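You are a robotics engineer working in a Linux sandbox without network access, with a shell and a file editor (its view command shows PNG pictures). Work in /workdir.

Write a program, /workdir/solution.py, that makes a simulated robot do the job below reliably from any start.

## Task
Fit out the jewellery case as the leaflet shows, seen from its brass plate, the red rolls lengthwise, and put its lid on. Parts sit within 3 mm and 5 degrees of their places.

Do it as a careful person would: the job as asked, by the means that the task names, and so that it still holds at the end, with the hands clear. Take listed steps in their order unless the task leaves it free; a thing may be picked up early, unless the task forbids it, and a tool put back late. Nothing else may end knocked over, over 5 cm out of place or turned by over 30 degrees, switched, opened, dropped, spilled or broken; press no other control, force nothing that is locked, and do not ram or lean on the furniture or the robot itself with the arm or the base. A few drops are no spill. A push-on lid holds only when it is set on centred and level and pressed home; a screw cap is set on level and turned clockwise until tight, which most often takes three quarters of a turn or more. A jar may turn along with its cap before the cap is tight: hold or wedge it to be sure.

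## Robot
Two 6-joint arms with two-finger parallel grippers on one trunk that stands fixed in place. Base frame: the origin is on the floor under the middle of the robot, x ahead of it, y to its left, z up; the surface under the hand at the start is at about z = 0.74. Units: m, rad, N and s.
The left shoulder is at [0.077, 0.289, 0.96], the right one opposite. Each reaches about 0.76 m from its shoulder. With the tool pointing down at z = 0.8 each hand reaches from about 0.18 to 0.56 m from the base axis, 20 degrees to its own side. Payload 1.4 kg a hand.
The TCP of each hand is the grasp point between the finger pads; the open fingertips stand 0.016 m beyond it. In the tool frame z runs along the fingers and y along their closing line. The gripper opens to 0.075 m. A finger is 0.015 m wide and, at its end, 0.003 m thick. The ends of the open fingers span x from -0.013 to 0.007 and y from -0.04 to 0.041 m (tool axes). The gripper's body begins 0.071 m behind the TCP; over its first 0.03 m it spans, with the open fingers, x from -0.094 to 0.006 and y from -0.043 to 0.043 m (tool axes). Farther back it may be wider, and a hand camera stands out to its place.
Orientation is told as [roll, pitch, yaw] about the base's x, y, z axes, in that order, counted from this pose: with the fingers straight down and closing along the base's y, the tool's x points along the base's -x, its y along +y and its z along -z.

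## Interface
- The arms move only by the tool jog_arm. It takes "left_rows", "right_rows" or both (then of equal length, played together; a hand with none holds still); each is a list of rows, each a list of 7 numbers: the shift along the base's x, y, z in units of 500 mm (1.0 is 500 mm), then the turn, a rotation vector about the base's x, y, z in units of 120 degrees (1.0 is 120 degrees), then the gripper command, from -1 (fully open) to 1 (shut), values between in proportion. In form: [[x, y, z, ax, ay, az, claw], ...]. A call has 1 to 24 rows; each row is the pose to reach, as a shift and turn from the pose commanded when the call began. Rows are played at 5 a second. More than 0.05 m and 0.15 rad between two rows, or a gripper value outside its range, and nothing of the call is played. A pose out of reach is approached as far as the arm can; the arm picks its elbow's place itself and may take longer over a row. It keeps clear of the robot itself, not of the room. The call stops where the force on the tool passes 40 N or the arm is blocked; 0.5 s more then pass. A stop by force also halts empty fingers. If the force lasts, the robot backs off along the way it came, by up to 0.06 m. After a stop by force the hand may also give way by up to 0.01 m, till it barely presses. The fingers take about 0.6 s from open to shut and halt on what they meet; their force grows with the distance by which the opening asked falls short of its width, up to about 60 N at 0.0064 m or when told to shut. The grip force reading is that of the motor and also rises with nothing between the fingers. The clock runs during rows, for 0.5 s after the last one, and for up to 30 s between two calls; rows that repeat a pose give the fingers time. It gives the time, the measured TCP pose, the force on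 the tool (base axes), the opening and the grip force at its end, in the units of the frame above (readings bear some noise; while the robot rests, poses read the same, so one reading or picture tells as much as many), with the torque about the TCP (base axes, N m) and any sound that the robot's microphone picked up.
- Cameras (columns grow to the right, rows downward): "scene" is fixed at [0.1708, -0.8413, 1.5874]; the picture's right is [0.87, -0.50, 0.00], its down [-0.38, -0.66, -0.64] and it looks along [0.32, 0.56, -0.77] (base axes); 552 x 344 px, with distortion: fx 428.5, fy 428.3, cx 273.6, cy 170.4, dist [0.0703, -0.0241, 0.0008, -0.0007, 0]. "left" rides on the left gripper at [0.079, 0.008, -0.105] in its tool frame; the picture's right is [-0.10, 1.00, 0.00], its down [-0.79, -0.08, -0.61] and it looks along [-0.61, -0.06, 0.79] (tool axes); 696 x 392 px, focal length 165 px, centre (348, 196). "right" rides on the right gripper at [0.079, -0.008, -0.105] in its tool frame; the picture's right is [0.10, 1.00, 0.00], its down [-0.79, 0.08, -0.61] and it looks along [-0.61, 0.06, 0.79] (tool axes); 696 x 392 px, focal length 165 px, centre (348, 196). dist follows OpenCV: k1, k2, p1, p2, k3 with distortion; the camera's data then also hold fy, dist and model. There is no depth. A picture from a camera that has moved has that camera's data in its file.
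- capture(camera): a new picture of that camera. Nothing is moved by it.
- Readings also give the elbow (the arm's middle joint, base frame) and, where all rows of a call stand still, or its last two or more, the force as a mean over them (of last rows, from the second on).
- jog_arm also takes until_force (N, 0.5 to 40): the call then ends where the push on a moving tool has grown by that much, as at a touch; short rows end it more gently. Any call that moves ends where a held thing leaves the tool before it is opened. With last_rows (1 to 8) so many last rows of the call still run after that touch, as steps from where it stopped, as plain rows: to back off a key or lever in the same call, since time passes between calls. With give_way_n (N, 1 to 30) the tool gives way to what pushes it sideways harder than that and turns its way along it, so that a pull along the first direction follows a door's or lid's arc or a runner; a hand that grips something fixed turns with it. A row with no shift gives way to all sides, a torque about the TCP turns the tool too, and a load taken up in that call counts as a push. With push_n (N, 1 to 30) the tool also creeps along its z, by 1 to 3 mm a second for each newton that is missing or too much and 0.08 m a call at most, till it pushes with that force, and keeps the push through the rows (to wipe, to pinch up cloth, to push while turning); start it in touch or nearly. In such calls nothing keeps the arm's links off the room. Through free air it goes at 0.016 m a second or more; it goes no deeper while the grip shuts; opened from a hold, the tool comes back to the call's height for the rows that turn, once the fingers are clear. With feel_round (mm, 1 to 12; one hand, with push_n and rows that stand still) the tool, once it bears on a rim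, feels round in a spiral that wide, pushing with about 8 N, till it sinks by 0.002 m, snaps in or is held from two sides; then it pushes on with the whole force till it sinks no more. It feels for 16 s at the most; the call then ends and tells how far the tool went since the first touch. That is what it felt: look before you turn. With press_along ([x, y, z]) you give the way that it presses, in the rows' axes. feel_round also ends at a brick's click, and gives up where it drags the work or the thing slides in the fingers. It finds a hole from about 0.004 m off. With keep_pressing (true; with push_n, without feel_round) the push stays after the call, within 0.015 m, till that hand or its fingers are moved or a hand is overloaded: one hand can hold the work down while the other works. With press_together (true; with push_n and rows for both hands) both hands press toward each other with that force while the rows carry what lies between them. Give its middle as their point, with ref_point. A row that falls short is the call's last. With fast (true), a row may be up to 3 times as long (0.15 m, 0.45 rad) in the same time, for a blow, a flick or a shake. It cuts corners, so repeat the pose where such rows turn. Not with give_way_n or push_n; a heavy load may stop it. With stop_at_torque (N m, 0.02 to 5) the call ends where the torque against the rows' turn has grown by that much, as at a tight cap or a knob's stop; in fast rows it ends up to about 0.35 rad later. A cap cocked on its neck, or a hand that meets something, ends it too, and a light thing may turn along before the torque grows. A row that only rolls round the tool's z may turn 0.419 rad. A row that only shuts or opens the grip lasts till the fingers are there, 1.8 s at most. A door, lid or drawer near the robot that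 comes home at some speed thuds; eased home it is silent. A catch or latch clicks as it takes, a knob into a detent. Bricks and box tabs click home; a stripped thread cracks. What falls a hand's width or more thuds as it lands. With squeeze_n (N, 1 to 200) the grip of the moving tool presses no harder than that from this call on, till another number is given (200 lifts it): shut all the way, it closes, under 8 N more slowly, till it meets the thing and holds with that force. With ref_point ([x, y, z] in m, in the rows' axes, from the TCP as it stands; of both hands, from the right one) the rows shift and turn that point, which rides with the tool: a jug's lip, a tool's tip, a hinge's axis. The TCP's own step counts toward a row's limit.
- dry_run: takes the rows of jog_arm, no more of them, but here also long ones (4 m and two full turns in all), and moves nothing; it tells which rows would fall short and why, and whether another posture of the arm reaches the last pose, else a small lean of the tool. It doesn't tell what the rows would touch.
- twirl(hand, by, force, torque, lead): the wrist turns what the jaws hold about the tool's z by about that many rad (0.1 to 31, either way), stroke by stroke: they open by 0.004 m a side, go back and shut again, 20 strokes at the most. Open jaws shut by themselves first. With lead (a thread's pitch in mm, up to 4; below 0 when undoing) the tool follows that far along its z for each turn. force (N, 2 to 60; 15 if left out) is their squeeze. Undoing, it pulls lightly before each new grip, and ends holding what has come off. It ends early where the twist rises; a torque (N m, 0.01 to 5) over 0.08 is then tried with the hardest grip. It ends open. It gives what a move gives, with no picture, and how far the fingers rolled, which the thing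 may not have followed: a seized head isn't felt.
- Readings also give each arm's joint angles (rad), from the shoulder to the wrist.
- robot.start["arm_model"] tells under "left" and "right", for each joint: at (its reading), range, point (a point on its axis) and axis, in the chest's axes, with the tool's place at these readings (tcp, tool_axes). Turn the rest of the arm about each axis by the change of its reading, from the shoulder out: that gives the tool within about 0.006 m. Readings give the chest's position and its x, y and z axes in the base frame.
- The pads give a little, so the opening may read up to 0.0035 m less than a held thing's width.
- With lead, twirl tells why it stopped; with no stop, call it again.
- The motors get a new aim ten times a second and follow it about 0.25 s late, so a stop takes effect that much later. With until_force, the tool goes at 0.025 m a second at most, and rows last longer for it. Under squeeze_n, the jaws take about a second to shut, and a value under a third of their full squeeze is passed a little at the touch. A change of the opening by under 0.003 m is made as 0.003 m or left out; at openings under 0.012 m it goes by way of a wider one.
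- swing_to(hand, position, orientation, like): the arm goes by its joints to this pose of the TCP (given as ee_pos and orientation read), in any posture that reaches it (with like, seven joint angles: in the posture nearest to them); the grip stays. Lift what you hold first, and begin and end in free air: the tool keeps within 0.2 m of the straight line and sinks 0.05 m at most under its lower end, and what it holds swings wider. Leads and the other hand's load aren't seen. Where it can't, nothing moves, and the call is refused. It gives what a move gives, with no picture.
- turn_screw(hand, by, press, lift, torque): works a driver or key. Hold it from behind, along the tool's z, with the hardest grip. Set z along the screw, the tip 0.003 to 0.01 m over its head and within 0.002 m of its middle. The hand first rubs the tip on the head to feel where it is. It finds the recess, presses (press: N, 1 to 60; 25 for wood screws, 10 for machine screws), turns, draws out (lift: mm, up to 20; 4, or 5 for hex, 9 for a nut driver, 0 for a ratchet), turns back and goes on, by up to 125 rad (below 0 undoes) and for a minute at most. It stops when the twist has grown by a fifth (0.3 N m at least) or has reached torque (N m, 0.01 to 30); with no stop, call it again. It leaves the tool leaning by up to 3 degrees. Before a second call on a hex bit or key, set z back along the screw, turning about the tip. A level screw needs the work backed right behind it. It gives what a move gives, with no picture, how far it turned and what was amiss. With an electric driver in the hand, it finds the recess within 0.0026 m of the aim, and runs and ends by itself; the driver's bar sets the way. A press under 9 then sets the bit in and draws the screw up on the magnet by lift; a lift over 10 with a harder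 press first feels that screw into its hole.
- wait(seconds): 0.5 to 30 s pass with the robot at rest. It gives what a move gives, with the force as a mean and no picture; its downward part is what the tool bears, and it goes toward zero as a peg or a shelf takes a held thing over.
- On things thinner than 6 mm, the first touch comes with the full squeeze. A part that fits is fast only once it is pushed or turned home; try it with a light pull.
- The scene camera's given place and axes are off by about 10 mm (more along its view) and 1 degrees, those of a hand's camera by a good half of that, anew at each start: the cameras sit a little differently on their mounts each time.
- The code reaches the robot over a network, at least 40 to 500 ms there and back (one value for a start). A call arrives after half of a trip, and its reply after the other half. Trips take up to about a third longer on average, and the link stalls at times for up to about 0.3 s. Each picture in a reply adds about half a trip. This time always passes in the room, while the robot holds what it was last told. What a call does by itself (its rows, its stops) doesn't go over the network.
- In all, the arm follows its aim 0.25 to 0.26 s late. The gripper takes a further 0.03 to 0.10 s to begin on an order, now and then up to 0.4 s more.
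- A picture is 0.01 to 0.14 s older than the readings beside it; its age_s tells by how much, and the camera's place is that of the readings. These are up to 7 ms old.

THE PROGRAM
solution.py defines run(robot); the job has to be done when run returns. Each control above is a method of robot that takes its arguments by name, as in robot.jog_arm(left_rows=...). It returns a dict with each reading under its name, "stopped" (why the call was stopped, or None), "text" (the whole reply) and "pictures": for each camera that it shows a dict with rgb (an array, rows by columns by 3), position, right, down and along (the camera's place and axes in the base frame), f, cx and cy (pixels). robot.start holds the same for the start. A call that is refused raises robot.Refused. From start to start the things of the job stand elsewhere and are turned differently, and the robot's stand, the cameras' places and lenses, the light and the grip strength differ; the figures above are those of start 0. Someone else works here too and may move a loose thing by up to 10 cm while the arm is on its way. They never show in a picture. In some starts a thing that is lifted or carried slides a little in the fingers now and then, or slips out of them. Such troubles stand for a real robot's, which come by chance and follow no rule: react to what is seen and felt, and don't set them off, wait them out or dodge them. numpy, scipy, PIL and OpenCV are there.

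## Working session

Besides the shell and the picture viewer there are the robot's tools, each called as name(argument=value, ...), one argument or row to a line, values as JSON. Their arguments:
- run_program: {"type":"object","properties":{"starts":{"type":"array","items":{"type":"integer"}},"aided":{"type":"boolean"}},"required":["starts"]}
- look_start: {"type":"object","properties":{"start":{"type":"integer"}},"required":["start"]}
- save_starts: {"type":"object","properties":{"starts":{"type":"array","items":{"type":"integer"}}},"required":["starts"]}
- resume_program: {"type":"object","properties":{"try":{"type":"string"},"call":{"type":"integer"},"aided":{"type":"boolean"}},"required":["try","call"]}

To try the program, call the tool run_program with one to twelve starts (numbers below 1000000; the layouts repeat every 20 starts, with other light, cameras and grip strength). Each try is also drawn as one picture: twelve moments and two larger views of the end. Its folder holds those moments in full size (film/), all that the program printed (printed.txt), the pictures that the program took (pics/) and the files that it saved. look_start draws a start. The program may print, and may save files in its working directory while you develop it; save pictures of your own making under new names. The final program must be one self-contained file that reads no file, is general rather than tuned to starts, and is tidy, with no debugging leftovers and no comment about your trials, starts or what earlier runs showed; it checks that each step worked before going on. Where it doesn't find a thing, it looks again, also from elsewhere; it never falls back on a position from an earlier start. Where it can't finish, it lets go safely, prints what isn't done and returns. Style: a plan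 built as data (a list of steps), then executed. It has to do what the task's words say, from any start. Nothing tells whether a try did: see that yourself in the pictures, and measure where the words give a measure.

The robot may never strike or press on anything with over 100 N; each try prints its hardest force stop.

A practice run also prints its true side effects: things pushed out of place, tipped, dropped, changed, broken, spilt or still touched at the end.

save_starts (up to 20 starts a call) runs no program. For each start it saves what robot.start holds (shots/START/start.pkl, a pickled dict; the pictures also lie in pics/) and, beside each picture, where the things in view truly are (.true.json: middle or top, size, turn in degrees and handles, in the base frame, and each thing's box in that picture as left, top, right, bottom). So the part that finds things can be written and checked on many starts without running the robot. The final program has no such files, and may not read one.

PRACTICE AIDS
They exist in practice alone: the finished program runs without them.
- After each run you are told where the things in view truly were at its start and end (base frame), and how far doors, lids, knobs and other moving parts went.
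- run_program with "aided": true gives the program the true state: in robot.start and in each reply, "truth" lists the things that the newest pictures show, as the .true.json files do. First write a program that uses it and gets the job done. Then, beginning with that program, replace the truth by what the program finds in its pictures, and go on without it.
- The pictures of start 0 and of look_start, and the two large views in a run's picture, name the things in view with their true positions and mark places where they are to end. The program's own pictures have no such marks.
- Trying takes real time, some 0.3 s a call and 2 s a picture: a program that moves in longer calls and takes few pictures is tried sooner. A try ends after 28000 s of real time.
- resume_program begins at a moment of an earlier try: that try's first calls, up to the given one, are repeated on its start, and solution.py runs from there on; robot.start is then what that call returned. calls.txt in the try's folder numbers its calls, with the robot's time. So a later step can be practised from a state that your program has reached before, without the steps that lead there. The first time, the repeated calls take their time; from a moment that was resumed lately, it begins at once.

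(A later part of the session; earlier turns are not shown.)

View /workdir/dev/chk1016.png

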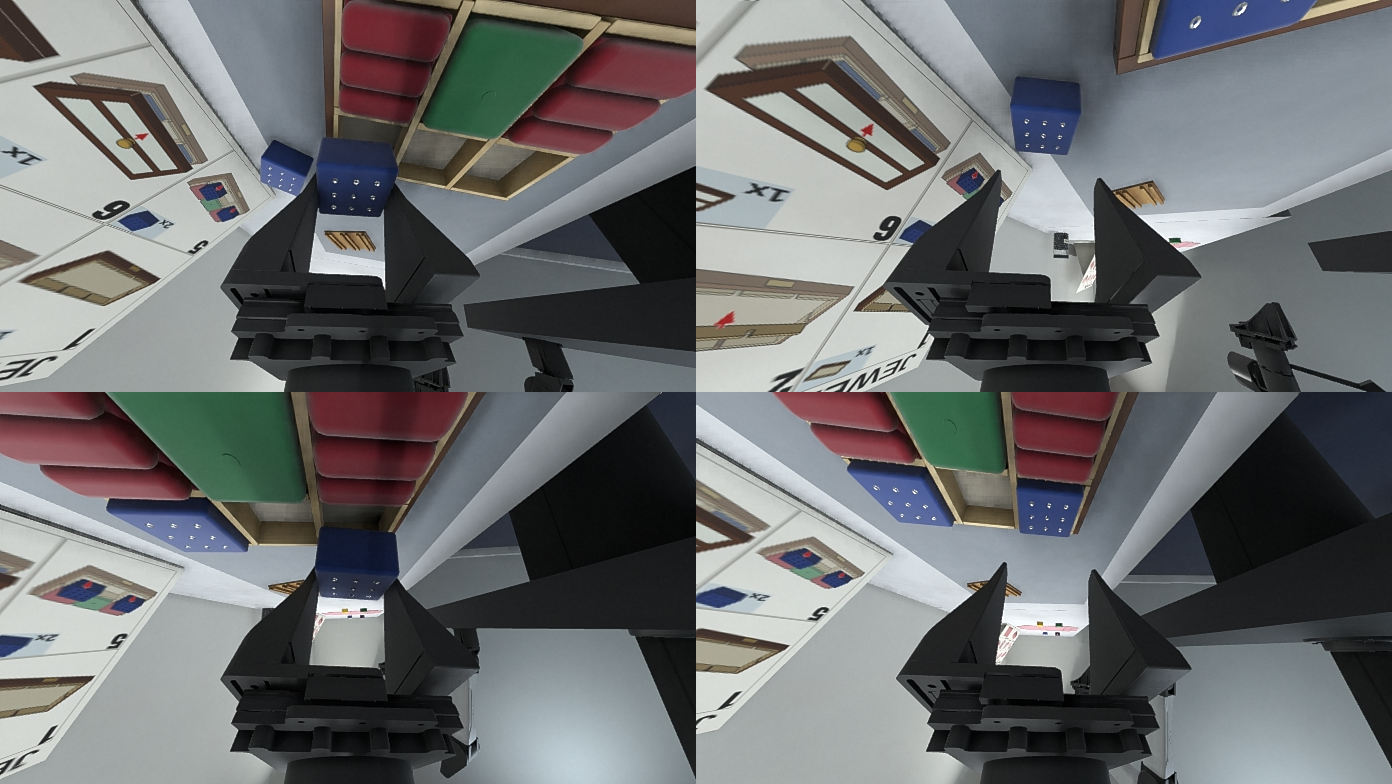

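View /workdir/runs/024_start1011/film.png

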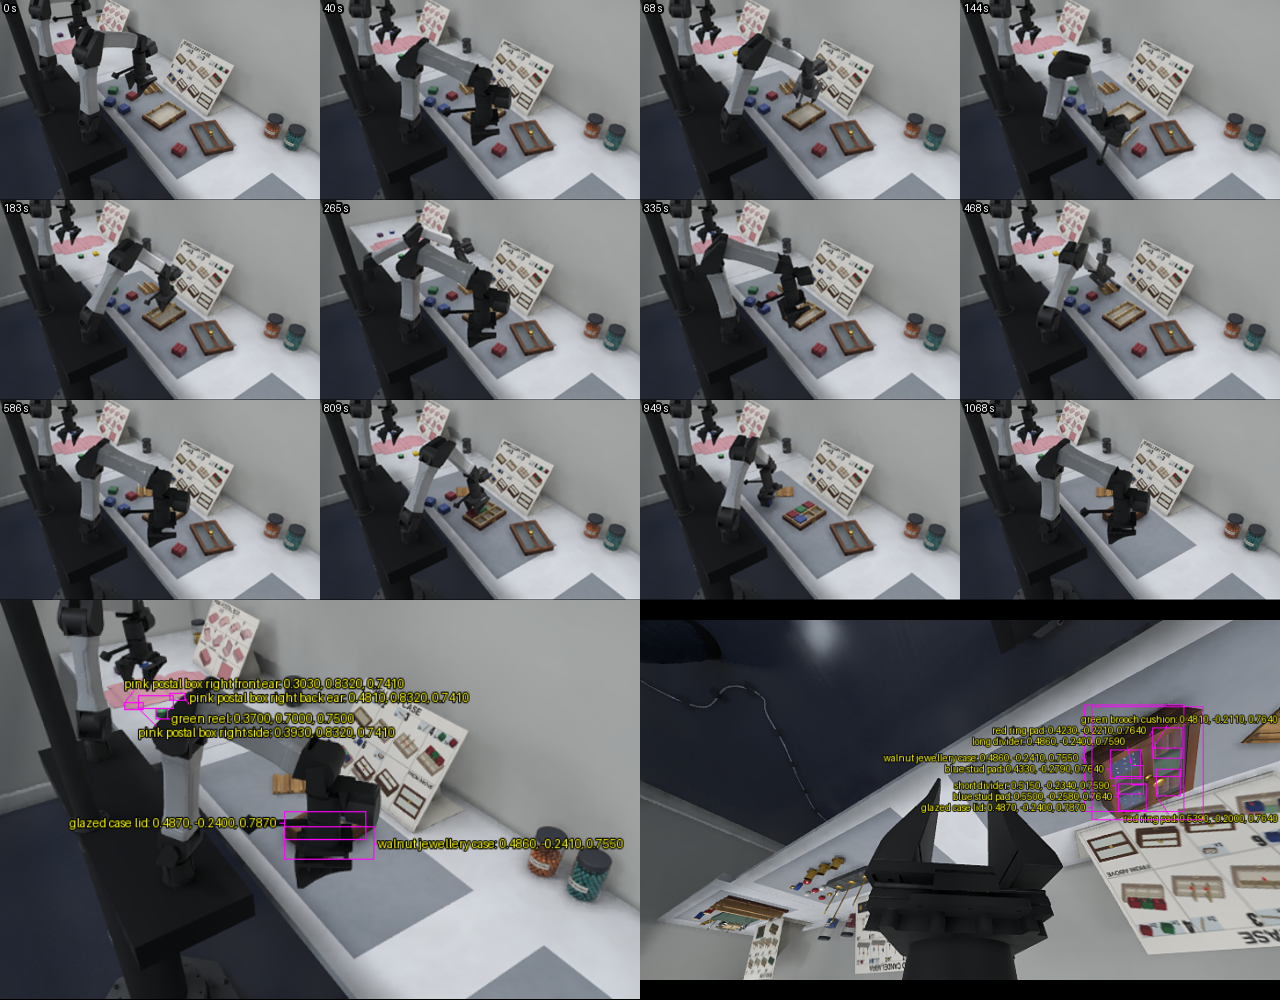

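View /workdir/runs/024_start1019/film.png

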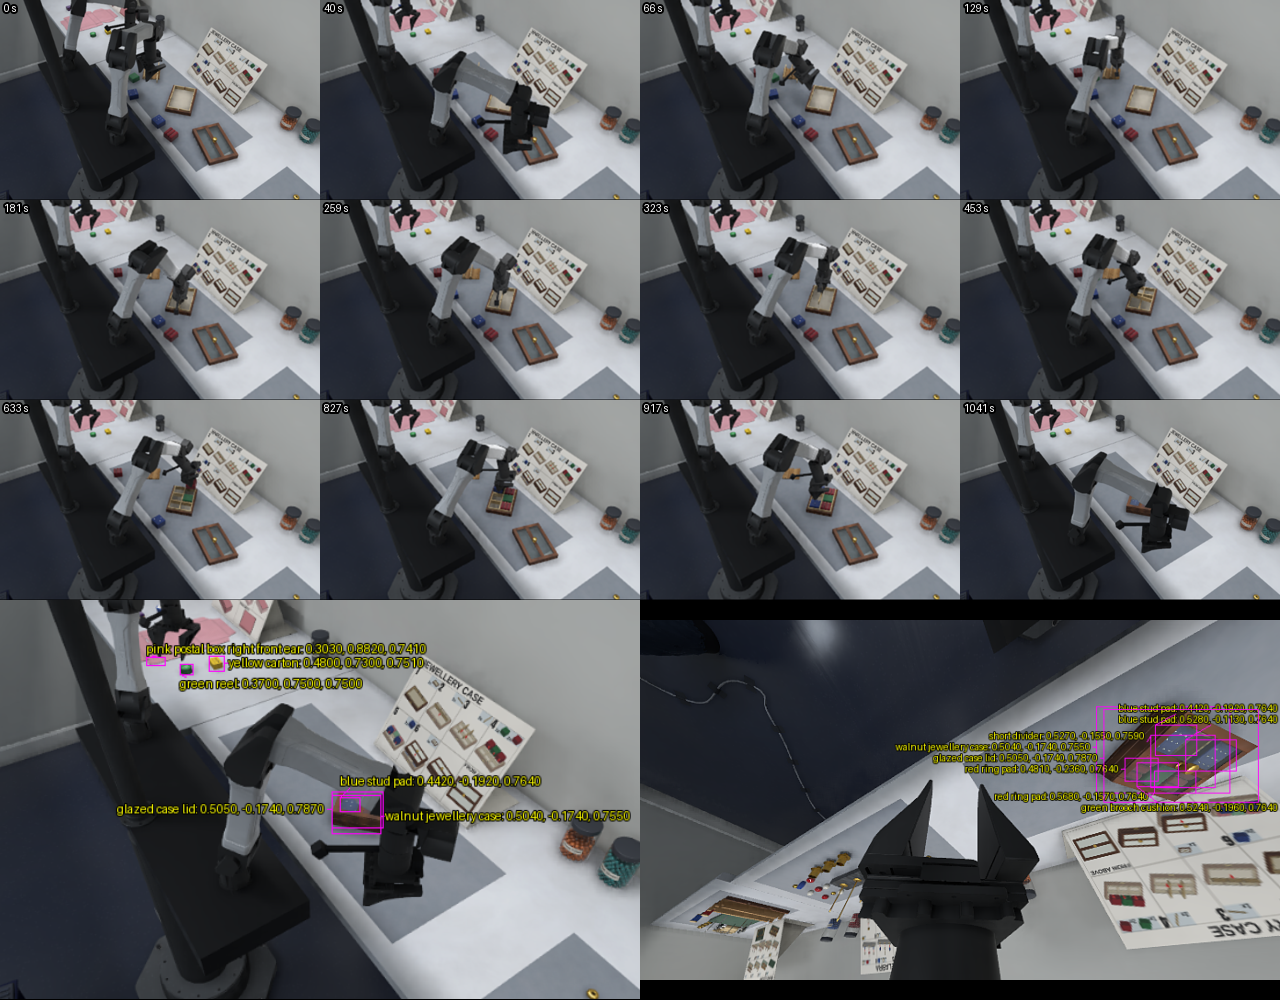

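```bash
cd /workdir && cat dev/ends.py
```

```text
import sys,numpy as np
# per line: start, then x y yaw (mm, deg) of case, long, short, short, red, red, green, blue, blue, lid
P=29.64
seats=[([(0,0)],0,180)]+[([(-P,0),(P,0)],90,180)]*2+[([(-2*P,P),(2*P,P)],0,180)]*2+[([(0,P)],0,90)]+[([(-2*P,-P),(2*P,-P)],0,90)]*2+[([(0,0)],0,180)]
for l in sys.stdin:
    v=list(map(float,l.split())); a=np.array(v[1:]).reshape(-1,3); t=np.radians(a[0,2])
    R=np.array([[np.cos(t),-np.sin(t)],[np.sin(t),np.cos(t)]]); loc=(a[1:,:2]-a[0,:2])@R
    d=[min(np.hypot(*(p-np.array(s))) for s in S) for p,(S,_,_) in zip(loc,seats)]
    y=[abs((q-a[0,2]-o+per/2)%per-per/2) for q,(_,o,per) in zip(a[1:,2],seats)]
    print(int(v[0]),len(d),'worst %.1f mm, %.0f deg'%(max(d),max(y)))
```

run_program(
  starts=[2010,2011,2012,2013,2014,2015,2016,2017,2018,2019],
)

```text
start 2010: the program ran to its end; ended at 689 s after 301 calls; force stops 0; side effects: none; picture: runs/025_start2010/film.png
truly, at the start (base frame, m): walnut jewellery case middle [0.509, -0.303, 0.755], turned -98.0 degrees; long divider middle [0.587, 0.018, 0.757], turned -93.0 degrees; short divider middle [0.507, 0.022, 0.757], turned -93.0 degrees; short divider middle [0.547, 0.02, 0.757], turned -93.0 degrees; red ring pad middle [0.55, -0.133, 0.757], turned 171.0 degrees; red ring pad middle [0.36, -0.135, 0.757], turned -163.0 degrees; green brooch cushion middle [0.309, -0.017, 0.757], turned 101.0 degrees; blue stud pad middle [0.359, -0.34, 0.757], turned 5.0 degrees; blue stud pad middle [0.383, -0.477, 0.757], turned -123.0 degrees; glazed case lid middle [0.532, -0.656, 0.764], turned -90.0 degrees; green reel middle [0.37, 0.6, 0.75], turned -80.0 degrees; yellow carton middle [0.48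, 0.58, 0.751], turned -95.0 degrees; pink postal box right front ear middle [0.303, 0.732, 0.741], turned to -0.0 degrees (shut 90.0, open 0.0); pink postal box right side middle [0.393, 0.732, 0.741], turned to 0.0 degrees (shut 90.0, open 0.0); divider rack middle [0.547, 0.02, 0.746], turned -93.0 degrees
truly, at the end (base frame, m): walnut jewellery case middle [0.507, -0.304, 0.755], turned -98.0 degrees; long divider middle [0.508, -0.304, 0.759], turned -98.0 degrees; short divider middle [0.512, -0.275, 0.759], turned 172.0 degrees; short divider middle [0.505, -0.333, 0.759], turned 172.0 degrees; red ring pad middle [0.53, -0.366, 0.764], turned 82.0 degrees; red ring pad middle [0.545, -0.25, 0.764], turned -98.0 degrees; green brooch cushion middle [0.537, -0.308, 0.764], turned 82.0 degrees; blue stud pad middle [0.488, -0.242, 0.764], turned -8.0 degrees; blue stud pad middle [0.47, -0.358, 0.764], turned -98.0 degrees; glazed case lid middle [0.509, -0.305, 0.787], turned -98.0 degrees; green reel middle [0.37, 0.6, 0.75], turned -80.0 degrees; yellow carton middle [0.48, 0.58, 0.751], turned -95.0 degrees; pink postal box right side middle [0.393, 0.732, 0.741], turned to 0.0 degrees (shut 90.0, open 0.0); pink postal box right back ear middle [0.481, 0.732, 0.741], turned to 0.0 degrees (shut 90.0, open 0.0); pink postal box middle [0.393, 0.85, 0.741], turned -90.0 degrees; pink postal box right lid wing middle [0.567, 0.742, 0.741], turned to 0.0 degrees (shut 90.0, open 0.0)
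truly, parts that move: pink postal box right front ear turns from 90 (shut) to 0 (open) degrees: -0 at the start, -0 to -0 on the way, -0 at the end; pink postal box right side turns from 90 (shut) to 0 (open) degrees: 0 at the start, 0 to 0 on the way, 0 at the end; pink postal box right back ear turns from 90 (shut) to 0 (open) degrees: 0 at the start, 0 to 0 on the way, 0 at the end; pink postal box right lid wing turns from 90 (shut) to 0 (open) degrees: 0 at the start, 0 to 0 on the way, 0 at the end
Done: find the case and its parts
Done: find the brass plate
Done: fit the long divider
Not yet home: the short divider is 17 mm off its seat
Done: fit the left short divider
Done: fit the right short divider
Done: fit the green cushion, back middle
Done: fit the red pad, back left
Done: fit the red pad, back right
Done: fit the blue pad, front left
Done: fit the blue pad, front right
Done: fit the lid
Done: take the hands clear

start 2011: the program ran to its end; ended at 732 s after 326 calls; force stops 0; side effects: none; picture: runs/025_start2011/film.png
truly, at the start (base frame, m): walnut jewellery case middle [0.484, -0.24, 0.755], turned 10.0 degrees; long divider middle [0.604, 0.03, 0.757], turned -97.0 degrees; short divider middle [0.524, 0.04, 0.757], turned -97.0 degrees; short divider middle [0.564, 0.035, 0.757], turned -97.0 degrees; red ring pad middle [0.426, 0.013, 0.757], turned -166.0 degrees; red ring pad middle [0.392, -0.491, 0.757], turned 18.0 degrees; green brooch cushion middle [0.361, 0.128, 0.757], turned 45.0 degrees; blue stud pad middle [0.327, -0.076, 0.757], turned -170.0 degrees; blue stud pad middle [0.293, 0.028, 0.757], turned 124.0 degrees; glazed case lid middle [0.572, -0.503, 0.764], turned -109.0 degrees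; divider rack middle [0.564, 0.035, 0.746], turned -97.0 degrees
truly, at the end (base frame, m): walnut jewellery case middle [0.484, -0.241, 0.755], turned 10.0 degrees; long divider middle [0.484, -0.24, 0.759], turned -170.0 degrees; short divider middle [0.455, -0.246, 0.759], turned -80.0 degrees; short divider middle [0.513, -0.235, 0.759], turned 100.0 degrees; red ring pad middle [0.538, -0.202, 0.764], turned -170.0 degrees; red ring pad middle [0.422, -0.222, 0.764], turned 10.0 degrees; green brooch cushion middle [0.48, -0.212, 0.764], turned 10.0 degrees; blue stud pad middle [0.431, -0.279, 0.764], turned -170.0 degrees; blue stud pad middle [0.548, -0.259, 0.764], turned 99.0 degrees; glazed case lid middle [0.485, -0.241, 0.787], turned -170.0 degrees; green reel middle [0.37, 0.7, 0.75], turned -80.0 degrees; pink postal box right front ear middle [0.303, 0.832, 0.741], turned to -0.0 degrees (shut 90.0, open 0.0); pink postal box right side middle [0.393, 0.832, 0.741], turned to 0.0 degrees (shut 90.0, open 0.0)
truly, parts that move: pink postal box right front ear turns from 90 (shut) to 0 (open) degrees: -0 at the start, -0 to -0 on the way, -0 at the end; pink postal box right side turns from 90 (shut) to 0 (open) degrees: 0 at the start, 0 to 0 on the way, 0 at the end; pink postal box right back ear turns from 90 (shut) to 0 (open) degrees: 0 at the start, 0 to 0 on the way, 0 at the end
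Done: find the case and its parts
Done: find the brass plate
Done: fit the long divider
Not yet home: the short divider is 17 mm off its seat
Done: fit the left short divider
Not yet home: the short divider is 17 mm off its seat
Done: fit the right short divider
Done: fit the green cushion, back middle
Done: fit the red pad, back left
Done: fit the red pad, back right
Done: fit the blue pad, front left
Done: fit the blue pad, front right
Done: fit the lid
Done: take the hands clear

start 2012: the program ran to its end; ended at 642 s after 291 calls; force stops 0; side effects: none; picture: runs/025_start2012/film.png
truly, at the start (base frame, m): walnut jewellery case middle [0.496, -0.229, 0.755], turned -174.0 degrees; long divider middle [0.569, 0.0, 0.757], turned -80.0 degrees; short divider middle [0.491, -0.015, 0.757], turned -80.0 degrees; short divider middle [0.53, -0.008, 0.757], turned -80.0 degrees; red ring pad middle [0.375, -0.014, 0.757], turned 144.0 degrees; red ring pad middle [0.325, -0.283, 0.757], turned 99.0 degrees; green brooch cushion middle [0.408, 0.136, 0.757], turned 55.0 degrees; blue stud pad middle [0.426, -0.533, 0.757], turned -108.0 degrees; blue stud pad middle [0.339, -0.429, 0.757], turned 64.0 degrees; glazed case lid middle [0.534, -0.403, 0.764], turned -178.0 degrees; green reel middle [0.37, 0.6, 0.75], turned -80.0 degrees; yellow carton middle [0.48, 0.58, 0.751], turned -95.0 degrees; divider rack middle [0.53, -0.008, 0.746], turned -80.0 degrees; pink postal box right front ear middle [0.303, 0.732, 0.741], turned to -0.0 degrees (shut 90.0, open 0.0); pink postal box right side middle [0.393, 0.732, 0.741], turned to 0.0 degrees (shut 90.0, open 0.0); pink postal box right back ear middle [0.481, 0.732, 0.741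], turned to 0.0 degrees (shut 90.0, open 0.0)
truly, at the end (base frame, m): walnut jewellery case middle [0.496, -0.227, 0.755], turned -174.0 degrees; long divider middle [0.496, -0.228, 0.759], turned 6.0 degrees; short divider middle [0.525, -0.224, 0.759], turned -84.0 degrees; short divider middle [0.467, -0.231, 0.759], turned -84.0 degrees; red ring pad middle [0.44, -0.263, 0.764], turned -174.0 degrees; red ring pad middle [0.558, -0.25, 0.764], turned -174.0 degrees; green brooch cushion middle [0.499, -0.256, 0.764], turned 6.0 degrees; blue stud pad middle [0.434, -0.204, 0.764], turned -84.0 degrees; blue stud pad middle [0.551, -0.191, 0.764], turned 96.0 degrees; glazed case lid middle [0.495, -0.228, 0.787], turned -174.0 degrees
truly, parts that move: pink postal box right front ear turns from 90 (shut) to 0 (open) degrees: -0 at the start, -0 to -0 on the way, -0 at the end; pink postal box right side turns from 90 (shut) to 0 (open) degrees: 0 at the start, 0 to 0 on the way, 0 at the end; pink postal box right back ear turns from 90 (shut) to 0 (open) degrees: 0 at the start, 0 to 0 on the way, 0 at the end; pink postal box right lid wing turns from 90 (shut) to 0 (open) degrees: 0 at the start, 0 to 0 on the way, 0 at the end; pink postal box inner wall turns from 90 (shut) to 0 (open) degrees: 0 at the start, 0 to 0 on the way, 0 at the end; pink postal box front wall turns from 90 (shut) to 0 (open) degrees: -0 at the start, -0 to -0 on the way, -0 at the end
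Done: find the case and its parts
Done: find the brass plate
Not yet home: the long divider is 16 mm off its seat
Done: fit the long divider
Done: fit the left short divider
Done: fit the right short divider
Done: fit the green cushion, back middle
Done: fit the red pad, back left
Done: fit the red pad, back right
Done: fit the blue pad, front left
Done: fit the blue pad, front right
Done: fit the lid
Done: take the hands clear

start 2013: the program ran to its end; ended at 670 s after 285 calls; force stops 0; side effects: none; picture: runs/025_start2013/film.png
truly, at the start (base frame, m): walnut jewellery case middle [0.524, -0.09, 0.755], turned -74.0 degrees; long divider middle [0.594, 0.258, 0.757], turned -54.0 degrees; short divider middle [0.529, 0.21, 0.757], turned -54.0 degrees; short divider middle [0.561, 0.234, 0.757], turned -54.0 degrees; red ring pad middle [0.369, -0.053, 0.757], turned 156.0 degrees; red ring pad middle [0.356, -0.213, 0.757], turned -27.0 degrees; green brooch cushion middle [0.355, 0.252, 0.757], turned -122.0 degrees; blue stud pad middle [0.41, -0.353, 0.757], turned 45.0 degrees; blue stud pad middle [0.407, 0.128, 0.757], turned 160.0 degrees; glazed case lid middle [0.629, -0.4, 0.764], turned 70.0 degrees; divider rack middle [0.561, 0.234, 0.746], turned -54.0 degrees
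truly, at the end (base frame, m): walnut jewellery case middle [0.528, -0.09, 0.755], turned -74.0 degrees; long divider middle [0.529, -0.09, 0.759], turned -74.0 degrees; short divider middle [0.52, -0.062, 0.759], turned 16.0 degrees; short divider middle [0.536, -0.119, 0.759], turned 16.0 degrees; red ring pad middle [0.573, -0.138, 0.764], turned 106.0 degrees; red ring pad middle [0.54, -0.025, 0.764], turned -74.0 degrees; green brooch cushion middle [0.557, -0.083, 0.764], turned -164.0 degrees; blue stud pad middle [0.483, -0.042, 0.764], turned 16.0 degrees; blue stud pad middle [0.516, -0.154, 0.764], turned 106.0 degrees; glazed case lid middle [0.529, -0.091, 0.787], turned 106.0 degrees
Done: find the case and its parts
Done: find the brass plate
Done: fit the long divider
Done: fit the left short divider
Done: fit the right short divider
Done: fit the green cushion, back middle
Done: fit the red pad, back left
Done: fit the red pad, back right
Done: fit the blue pad, front left
Done: fit the blue pad, front right
Done: fit the lid
Done: take the hands clear

start 2014: the program ran to its end; ended at 635 s after 285 calls; force stops 0; side effects: none; picture: runs/025_start2014/film.png
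truly, at the start (base frame, m): walnut jewellery case middle [0.393, -0.219, 0.755], turned 88.0 degrees; long divider middle [0.553, 0.018, 0.757], turned -63.0 degrees; short divider middle [0.482, -0.019, 0.757], turned -63.0 degrees; short divider middle [0.518, -0.001, 0.757], turned -63.0 degrees; red ring pad middle [0.394, -0.02, 0.757], turned -93.0 degrees; red ring pad middle [0.265, -0.183, 0.757], turned 167.0 degrees; green brooch cushion middle [0.392, 0.184, 0.757], turned 60.0 degrees; blue stud pad middle [0.546, -0.337, 0.757], turned -104.0 degrees; blue stud pad middle [0.279, -0.052, 0.757], turned 126.0 degrees; glazed case lid middle [0.424, -0.499, 0.764], turned -174.0 degrees; divider rack middle [0.518, -0.001, 0.746], turned -63.0 degrees; leaflet middle [0.714, -0.215, 0.873], turned -90.0 degrees
truly, at the end (base frame, m): walnut jewellery case middle [0.398, -0.217, 0.755], turned 89.0 degrees; long divider middle [0.397, -0.218, 0.759], turned -91.0 degrees; short divider middle [0.397, -0.247, 0.759], turned -1.0 degrees; short divider middle [0.398, -0.188, 0.759], turned -1.0 degrees; red ring pad middle [0.369, -0.159, 0.764], turned -91.0 degrees; red ring pad middle [0.367, -0.276, 0.764], turned 89.0 degrees; green brooch cushion middle [0.368, -0.217, 0.764], turned 89.0 degrees; blue stud pad middle [0.428, -0.16, 0.764], turned -91.0 degrees; blue stud pad middle [0.426, -0.277, 0.764], turned -1.0 degrees; glazed case lid middle [0.398, -0.218, 0.787], turned -91.0 degrees; pink postal box inner wall middle [0.206, 0.9, 0.741], turned to 0.0 degrees (shut 90.0, open 0.0)
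truly, parts that move: pink postal box right front ear turns from 90 (shut) to 0 (open) degrees: -0 at the start, -0 to -0 on the way, -0 at the end; pink postal box right side turns from 90 (shut) to 0 (open) degrees: 0 at the start, 0 to 0 on the way, 0 at the end; pink postal box front wall turns from 90 (shut) to 0 (open) degrees: -0 at the start, -0 to -0 on the way, -0 at the end; pink postal box right lid wing turns from 90 (shut) to 0 (open) degrees: 0 at the start, 0 to 0 on the way, 0 at the end; pink postal box wall top turns from 90 (shut) to 0 (open) degrees: -0 at the start, -0 to -0 on the way, -0 at the end; pink postal box inner wall turns from 90 (shut) to 0 (open) degrees: 0 at the start, 0 to 0 on the way, 0 at the end; pink postal box right back ear turns from 90 (shut) to 0 (open) degrees: 0 at the start, 0 to 0 on the way, 0 at the end
Done: find the case and its parts
Done: find the brass plate
Done: fit the long divider
Done: fit the left short divider
Done: fit the right short divider
Done: fit the green cushion, back middle
Done: fit the red pad, back left
Done: fit the red pad, back right
Done: fit the blue pad, front left
Done: fit the blue pad, front right
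Done: fit the lid
Done: take the hands clear

start 2015: the program ran to its end; ended at 636 s after 279 calls; force stops 0; side effects: none; picture: runs/025_start2015/film.png
truly, at the start (base frame, m): walnut jewellery case middle [0.526, -0.191, 0.755], turned 2.0 degrees; long divider middle [0.616, 0.076, 0.757], turned -112.0 degrees; short divider middle [0.542, 0.106, 0.757], turned -112.0 degrees; short divider middle [0.579, 0.091, 0.757], turned -112.0 degrees; red ring pad middle [0.435, 0.003, 0.757], turned 35.0 degrees; red ring pad middle [0.342, -0.206, 0.757], turned 100.0 degrees; green brooch cushion middle [0.348, 0.218, 0.757], turned -74.0 degrees; blue stud pad middle [0.382, -0.433, 0.757], turned -178.0 degrees; blue stud pad middle [0.338, -0.073, 0.757], turned 12.0 degrees; glazed case lid middle [0.516, -0.411, 0.764], turned -91.0 degrees; divider rack middle [0.579, 0.091, 0.746], turned -112.0 degrees; leaflet middle [0.768, -0.082, 0.873], turned -90.0 degrees
truly, at the end (base frame, m): walnut jewellery case middle [0.528, -0.189, 0.755], turned 3.0 degrees; long divider middle [0.528, -0.188, 0.759], turned -178.0 degrees; short divider middle [0.499, -0.19, 0.759], turned -88.0 degrees; short divider middle [0.557, -0.187, 0.759], turned -87.0 degrees; red ring pad middle [0.586, -0.156, 0.764], turned 3.0 degrees; red ring pad middle [0.468, -0.162, 0.764], turned -177.0 degrees; green brooch cushion middle [0.527, -0.159, 0.764], turned -88.0 degrees; blue stud pad middle [0.471, -0.22, 0.764], turned -178.0 degrees; blue stud pad middle [0.588, -0.216, 0.764], turned 3.0 degrees; glazed case lid middle [0.529, -0.188, 0.787], turned 3.0 degrees; green reel middle [0.37, 0.75, 0.75], turned -80.0 degrees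; yellow carton middle [0.48, 0.73, 0.751], turned -95.0 degrees; pink postal box right front ear middle [0.303, 0.882, 0.741], turned to -0.0 degrees (shut 90.0, open 0.0); pink postal box right side middle [0.393, 0.882, 0.741], turned to 0.0 degrees (shut 90.0, open 0.0)
truly, parts that move: pink postal box right front ear turns from 90 (shut) to 0 (open) degrees: -0 at the start, -0 to -0 on the way, -0 at the end; pink postal box right side turns from 90 (shut) to 0 (open) degrees: 0 at the start, 0 to 0 on the way, 0 at the end
Done: find the case and its parts
Done: find the brass plate
Done: fit the long divider
Done: fit the left short divider
Done: fit the right short divider
Done: fit the green cushion, back middle
Done: fit the red pad, back left
Done: fit the red pad, back right
Done: fit the blue pad, front left
Done: fit the blue pad, front right
Done: fit the lid
Done: take the hands clear

start 2016: the program ran to its end; ended at 894 s after 380 calls; force stops 0; side effects: none; picture: runs/025_start2016/film.png
truly, at the start (base frame, m): walnut jewellery case middle [0.454, -0.2, 0.755], turned 172.0 degrees; long divider middle [0.593, 0.139, 0.757], turned -72.0 degrees; short divider middle [0.516, 0.115, 0.757], turned -72.0 degrees; short divider middle [0.554, 0.127, 0.757], turned -72.0 degrees; red ring pad middle [0.327, -0.009, 0.757], turned 65.0 degrees; red ring pad middle [0.307, -0.347, 0.757], turned 80.0 degrees; green brooch cushion middle [0.365, 0.165, 0.757], turned 153.0 degrees; blue stud pad middle [0.433, -0.362, 0.757], turned 28.0 degrees; blue stud pad middle [0.621, -0.127, 0.757], turned 61.0 degrees; glazed case lid middle [0.408, -0.509, 0.764], turned 6.0 degrees; green reel middle [0.37,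 0.7, 0.75], turned -80.0 degrees; yellow carton middle [0.48, 0.68, 0.751], turned -95.0 degrees; divider rack middle [0.554, 0.127, 0.746], turned -72.0 degrees; pink postal box right front ear middle [0.303, 0.832, 0.741], turned to -0.0 degrees (shut 90.0, open 0.0); leaflet middle [0.782, -0.248, 0.873], turned -89.0 degrees
truly, at the end (base frame, m): walnut jewellery case middle [0.458, -0.2, 0.755], turned 170.0 degrees; long divider middle [0.458, -0.201, 0.759], turned -10.0 degrees; short divider middle [0.487, -0.206, 0.759], turned -100.0 degrees; short divider middle [0.429, -0.196, 0.759], turned -100.0 degrees; red ring pad middle [0.395, -0.22, 0.764], turned -9.0 degrees; red ring pad middle [0.511, -0.24, 0.764], turned 170.0 degrees; green brooch cushion middle [0.453, -0.23, 0.764], turned 170.0 degrees; blue stud pad middle [0.521, -0.182, 0.764], turned 80.0 degrees; blue stud pad middle [0.405, -0.163, 0.764], turned 81.0 degrees; glazed case lid middle [0.458, -0.2, 0.787], turned 170.0 degrees
truly, parts that move: pink postal box right front ear turns from 90 (shut) to 0 (open) degrees: -0 at the start, -0 to -0 on the way, -0 at the end; pink postal box right side turns from 90 (shut) to 0 (open) degrees: 0 at the start, 0 to 0 on the way, 0 at the end; pink postal box right back ear turns from 90 (shut) to 0 (open) degrees: 0 at the start, 0 to 0 on the way, 0 at the end
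Done: find the case and its parts
Done: find the brass plate
Not yet home: the long divider is 17 mm off its seat
Done: fit the long divider
Not yet home: the short divider is 28 mm off its seat
Done: fit the left short divider
Done: fit the right short divider
Done: fit the green cushion, back middle
Done: fit the red pad, back left
Done: fit the red pad, back right
Done: fit the blue pad, front left
Done: fit the blue pad, front right
Done: fit the lid
Done: take the hands clear

start 2017: the program ran to its end; ended at 812 s after 376 calls; force stops 0; side effects: none; picture: runs/025_start2017/film.png
truly, at the start (base frame, m): walnut jewellery case middle [0.522, -0.141, 0.755], turned -36.0 degrees; long divider middle [0.54, 0.124, 0.757], turned -72.0 degrees; short divider middle [0.464, 0.1, 0.757], turned -72.0 degrees; short divider middle [0.502, 0.112, 0.757], turned -72.0 degrees; red ring pad middle [0.325, 0.088, 0.757], turned -14.0 degrees; red ring pad middle [0.481, -0.374, 0.757], turned 114.0 degrees; green brooch cushion middle [0.674, 0.171, 0.757], turned 148.0 degrees; blue stud pad middle [0.345, -0.371, 0.757], turned -72.0 degrees; blue stud pad middle [0.317, -0.086, 0.757], turned -153.0 degrees; glazed case lid middle [0.679, -0.467, 0.764], turned -6.0 degrees; green reel middle [0.37, 0.7, 0.75], turned -80.0 degrees; yellow carton middle [0.48, 0.68, 0.751], turned -95.0 degrees; divider rack middle [0.502, 0.112, 0.746], turned -72.0 degrees; leaflet middle [0.769, -0.15, 0.873], turned -93.0 degrees; pink postal box right front ear middle [0.303, 0.832, 0.741], turned to -0.0 degrees (shut 90.0, open 0.0)
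truly, at the end (base frame, m): walnut jewellery case middle [0.519, -0.142, 0.755], turned -36.0 degrees; long divider middle [0.519, -0.141, 0.759], turned -36.0 degrees; short divider middle [0.496, -0.124, 0.759], turned -126.0 degrees; short divider middle [0.543, -0.158, 0.759], turned -126.0 degrees; red ring pad middle [0.584, -0.152, 0.764], turned -36.0 degrees; red ring pad middle [0.488, -0.083, 0.764], turned 144.0 degrees; green brooch cushion middle [0.536, -0.118, 0.764], turned 144.0 degrees; blue stud pad middle [0.455, -0.13, 0.764], turned -36.0 degrees; blue stud pad middle [0.549, -0.2, 0.764], turned 144.0 degrees; glazed case lid middle [0.519, -0.143, 0.787], turned -36.0 degrees; green reel middle [0.37, 0.7, 0.75], turned -80.0 degrees; yellow carton middle [0.48, 0.68, 0.751], turned -95.0 degrees; pink postal box right front ear middle [0.303, 0.832, 0.741], turned to -0.0 degrees (shut 90.0, open 0.0); pink postal box right side middle [0.393, 0.832, 0.741], turned to 0.0 degrees (shut 90.0, open 0.0); pink postal box right back ear middle [0.481, 0.832, 0.741], turned to 0.0 degrees (shut 90.0, open 0.0)
truly, parts that move: pink postal box right front ear turns from 90 (shut) to 0 (open) degrees: -0 at the start, -0 to -0 on the way, -0 at the end; pink postal box right side turns from 90 (shut) to 0 (open) degrees: 0 at the start, 0 to 0 on the way, 0 at the end; pink postal box right back ear turns from 90 (shut) to 0 (open) degrees: 0 at the start, 0 to 0 on the way, 0 at the end
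Done: find the case and its parts
Done: find the brass plate
Not yet home: the long divider is 15 mm off its seat
Not yet home: the long divider is 14 mm off its seat
Done: fit the long divider
Done: fit the left short divider
Not yet home: the short divider is 27 mm off its seat
Done: fit the right short divider
Done: fit the green cushion, back middle
Done: fit the red pad, back left
Done: fit the red pad, back right
Done: fit the blue pad, front left
Done: fit the blue pad, front right
Done: fit the lid
Done: take the hands clear

start 2018: the program ran to its end; ended at 749 s after 351 calls; force stops 0; side effects: none; picture: runs/025_start2018/film.png
truly, at the start (base frame, m): walnut jewellery case middle [0.546, -0.268, 0.755], turned 173.0 degrees; long divider middle [0.603, 0.035, 0.757], turned -101.0 degrees; short divider middle [0.524, 0.051, 0.757], turned -101.0 degrees; short divider middle [0.563, 0.043, 0.757], turned -101.0 degrees; red ring pad middle [0.404, 0.056, 0.757], turned -95.0 degrees; red ring pad middle [0.387, -0.359, 0.757], turned -66.0 degrees; green brooch cushion middle [0.498, -0.127, 0.757], turned 106.0 degrees; blue stud pad middle [0.468, -0.421, 0.757], turned 97.0 degrees; blue stud pad middle [0.637, -0.129, 0.757], turned -42.0 degrees; glazed case lid middle [0.608, -0.639, 0.764], turned 128.0 degrees; green reel middle [0.47, 0.6, 0.75], turned -80.0 degrees; yellow carton middle [0.58, 0.58, 0.751], turned -95.0 degrees; pink postal box right front ear middle [0.403, 0.732, 0.741], turned to -0.0 degrees (shut 90.0, open 0.0); pink postal box right side middle [0.493, 0.732, 0.741], turned to 0.0 degrees (shut 90.0, open 0.0)
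truly, at the end (base frame, m): walnut jewellery case middle [0.547, -0.263, 0.755], turned 174.0 degrees; long divider middle [0.547, -0.264, 0.759], turned 174.0 degrees; short divider middle [0.576, -0.267, 0.759], turned -96.0 degrees; short divider middle [0.518, -0.261, 0.759], turned 84.0 degrees; red ring pad middle [0.486, -0.287, 0.764], turned 174.0 degrees; red ring pad middle [0.603, -0.3, 0.764], turned -6.0 degrees; green brooch cushion middle [0.544, -0.293, 0.764], turned 84.0 degrees; blue stud pad middle [0.609, -0.24, 0.764], turned 84.0 degrees; blue stud pad middle [0.491, -0.228, 0.764], turned -6.0 degrees; glazed case lid middle [0.548, -0.263, 0.787], turned 174.0 degrees; green reel middle [0.47, 0.6, 0.75], turned -80.0 degrees; pink postal box right front ear middle [0.403, 0.732, 0.741], turned to -0.0 degrees (shut 90.0, open 0.0); pink postal box right side middle [0.493, 0.732, 0.741], turned to 0.0 degrees (shut 90.0, open 0.0); yellow carton middle [0.58, 0.58, 0.751], turned -95.0 degrees; pink postal box front wall middle [0.405, 0.85, 0.741], turned to -0.0 degrees (shut 90.0, open 0.0)
truly, parts that move: pink postal box right front ear turns from 90 (shut) to 0 (open) degrees: -0 at the start, -0 to -0 on the way, -0 at the end; pink postal box right side turns from 90 (shut) to 0 (open) degrees: 0 at the start, 0 to 0 on the way, 0 at the end; pink postal box front wall turns from 90 (shut) to 0 (open) degrees: -0 at the start, -0 to -0 on the way, -0 at the end; pink postal box wall top turns from 90 (shut) to 0 (open) degrees: -0 at the start, -0 to -0 on the way, -0 at the end
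Done: find the case and its parts
Done: find the brass plate
Done: fit the long divider
Not yet home: the short divider is 33 mm off its seat
Done: fit the left short divider
Not yet home: the short divider is 21 mm off its seat
Done: fit the right short divider
Done: fit the green cushion, back middle
Done: fit the red pad, back left
Done: fit the red pad, back right
Done: fit the blue pad, front left
Done: fit the blue pad, front right
Done: fit the lid
Done: take the hands clear

start 2019: the program ran to its end; ended at 749 s after 322 calls; force stops 0; side effects: none; picture: runs/025_start2019/film.png
truly, at the start (base frame, m): walnut jewellery case middle [0.503, -0.167, 0.755], turned -138.0 degrees; long divider middle [0.523, 0.105, 0.757], turned -127.0 degrees; short divider middle [0.459, 0.153, 0.757], turned -127.0 degrees; short divider middle [0.491, 0.129, 0.757], turned -127.0 degrees; red ring pad middle [0.317, 0.238, 0.757], turned 66.0 degrees; red ring pad middle [0.313, -0.338, 0.757], turned -169.0 degrees; green brooch cushion middle [0.374, 0.139, 0.757], turned -83.0 degrees; blue stud pad middle [0.307, -0.236, 0.757], turned -174.0 degrees; blue stud pad middle [0.298, 0.013, 0.757], turned -15.0 degrees; glazed case lid middle [0.456, -0.487, 0.764], turned 74.0 degrees; divider rack middle [0.491, 0.129, 0.746], turned -127.0 degrees
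truly, at the end (base frame, m): walnut jewellery case middle [0.5, -0.174, 0.755], turned -139.0 degrees; long divider middle [0.501, -0.174, 0.759], turned -139.0 degrees; short divider middle [0.523, -0.155, 0.759], turned 131.0 degrees; short divider middle [0.479, -0.193, 0.759], turned 131.0 degrees; red ring pad middle [0.476, -0.235, 0.764], turned 41.0 degrees; red ring pad middle [0.564, -0.157, 0.764], turned -139.0 degrees; green brooch cushion middle [0.519, -0.196, 0.764], turned -139.0 degrees; blue stud pad middle [0.526, -0.114, 0.764], turned -49.0 degrees; blue stud pad middle [0.437, -0.191, 0.764], turned -139.0 degrees; glazed case lid middle [0.5, -0.175, 0.787], turned 41.0 degrees; green reel middle [0.37, 0.75, 0.75], turned -80.0 degrees; yellow carton middle [0.48, 0.73, 0.751], turned -95.0 degrees; pink postal box right front ear middle [0.303, 0.882, 0.741], turned to -0.0 degrees (shut 90.0, open 0.0)
truly, parts that move: pink postal box right front ear turns from 90 (shut) to 0 (open) degrees: -0 at the start, -0 to -0 on the way, -0 at the end
Done: find the case and its parts
Done: find the brass plate
Done: fit the long divider
Done: fit the left short divider
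Done: fit the right short divider
Done: fit the green cushion, back middle
Done: fit the red pad, back left
Done: fit the red pad, back right
Trying again: the blue pad did not go in
Done: fit the blue pad, front left
Done: fit the blue pad, front right
Done: fit the lid
Done: take the hands clear
```

```bash
cd /workdir && python3 dev/ends.py <<'EOF'
2010 507 -304 -98  508 -304 -98  512 -275 172  505 -333 172  530 -366 82  545 -250 -98  537 -308 82  488 -242 -8  470 -358 -98  509 -305 -98
2011 484 -241 10  484 -240 -170  455 -246 -80  513 -235 100  538 -202 -170  422 -222 10  480 -212 10  431 -279 -170  548 -259 99  485 -241 -170
2012 496 -227 -174  496 -228 6  525 -224 -84  467 -231 -84  440 -263 -174  558 -250 -174  499 -256 6  434 -204 -84  551 -191 96  495 -228 -174
2013 528 -90 -74  529 -90 -74  520 -62 16  536 -119 16  573 -138 106  540 -25 -74  557 -83 -164  483 -42 16  516 -154 106  529 -91 106
2014 398 -217 89  397 -218 -91  397 -247 -1  398 -188 -1  369 -159 -91  367 -276 89  368 -217 89  428 -160 -91  426 -277 -1  398 -218 -91
2015 528 -189 3  528 -188 -178  499 -190 -88  557 -187 -87  586 -156 3  468 -162 -177  527 -159 -88  471 -220 -178  588 -216 3  529 -188 3
2016 458 -200 170  458 -201 -10  487 -206 -100  429 -196 -100  395 -220 -9  511 -240 170  453 -230 170  521 -182 80  405 -163 81  458 -200 170
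2017 519 -142 -36  519 -141 -36  496 -124 -126  543 -158 -126  584 -152 -36  488 -83 144  536 -118 144  455 -130 -36  549 -200 144  519 -143 -36
2018 547 -263 174  547 -264 174  576 -267 -96  518 -261 84  486 -287 174  603 -300 -6  544 -293 84  609 -240 84  491 -228 -6  548 -263 174
2019 500 -174 -139  501 -174 -139  523 -155 131  479 -193 131  476 -235 41  564 -157 -139  519 -196 -139  526 -114 -49  437 -191 -139  500 -175 41
EOF
md5sum solution.py runs/025_start2019/solution.py
echo "tries with a divider not home at first:"; grep -l 'Not yet home: the .* divider' runs/02[345]_start*/printed.txt | wc -l
grep -H 'Trying again' runs/02[345]_start*/printed.txt | cut -c1-170
echo "tries with all 12 steps done:"; grep -c '^Done' runs/02[345]_start*/printed.txt | grep -c ':12$'
```

```text
2010 9 worst 2.3 mm, 0 deg
2011 9 worst 1.5 mm, 1 deg
2012 9 worst 1.4 mm, 0 deg
2013 9 worst 1.4 mm, 0 deg
2014 9 worst 1.9 mm, 0 deg
2015 9 worst 1.8 mm, 1 deg
2016 9 worst 2.5 mm, 1 deg
2017 9 worst 1.8 mm, 0 deg
2018 9 worst 1.3 mm, 0 deg
2019 9 worst 1.4 mm, 0 deg
7236c91731efdcf081febe2bf35acb34  solution.py
7236c91731efdcf081febe2bf35acb34  runs/025_start2019/solution.py
tries with a divider not home at first:
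21
runs/023_start1008/printed.txt:Trying again: the red pad did not go in
runs/024_start1011/printed.txt:Trying again: the fingers shut to 17 mm on the short divider
runs/024_start1011/printed.txt:Trying again: the fingers shut to 0 mm on the short divider
runs/024_start1011/printed.txt:Trying again: the fingers shut to 0 mm on the short divider
runs/024_start1011/printed.txt:Trying again: the fingers shut to 18 mm on the short divider
runs/024_start1011/printed.txt:Trying again: the fingers shut to 0 mm on the short divider
runs/024_start1019/printed.txt:Trying again: the right arm's move ended early: stopped in row 8 (right hand): the held thing left the tool; the commanded pose is now the 
runs/025_start2019/printed.txt:Trying again: the blue pad did not go in
tries with all 12 steps done:
30
```

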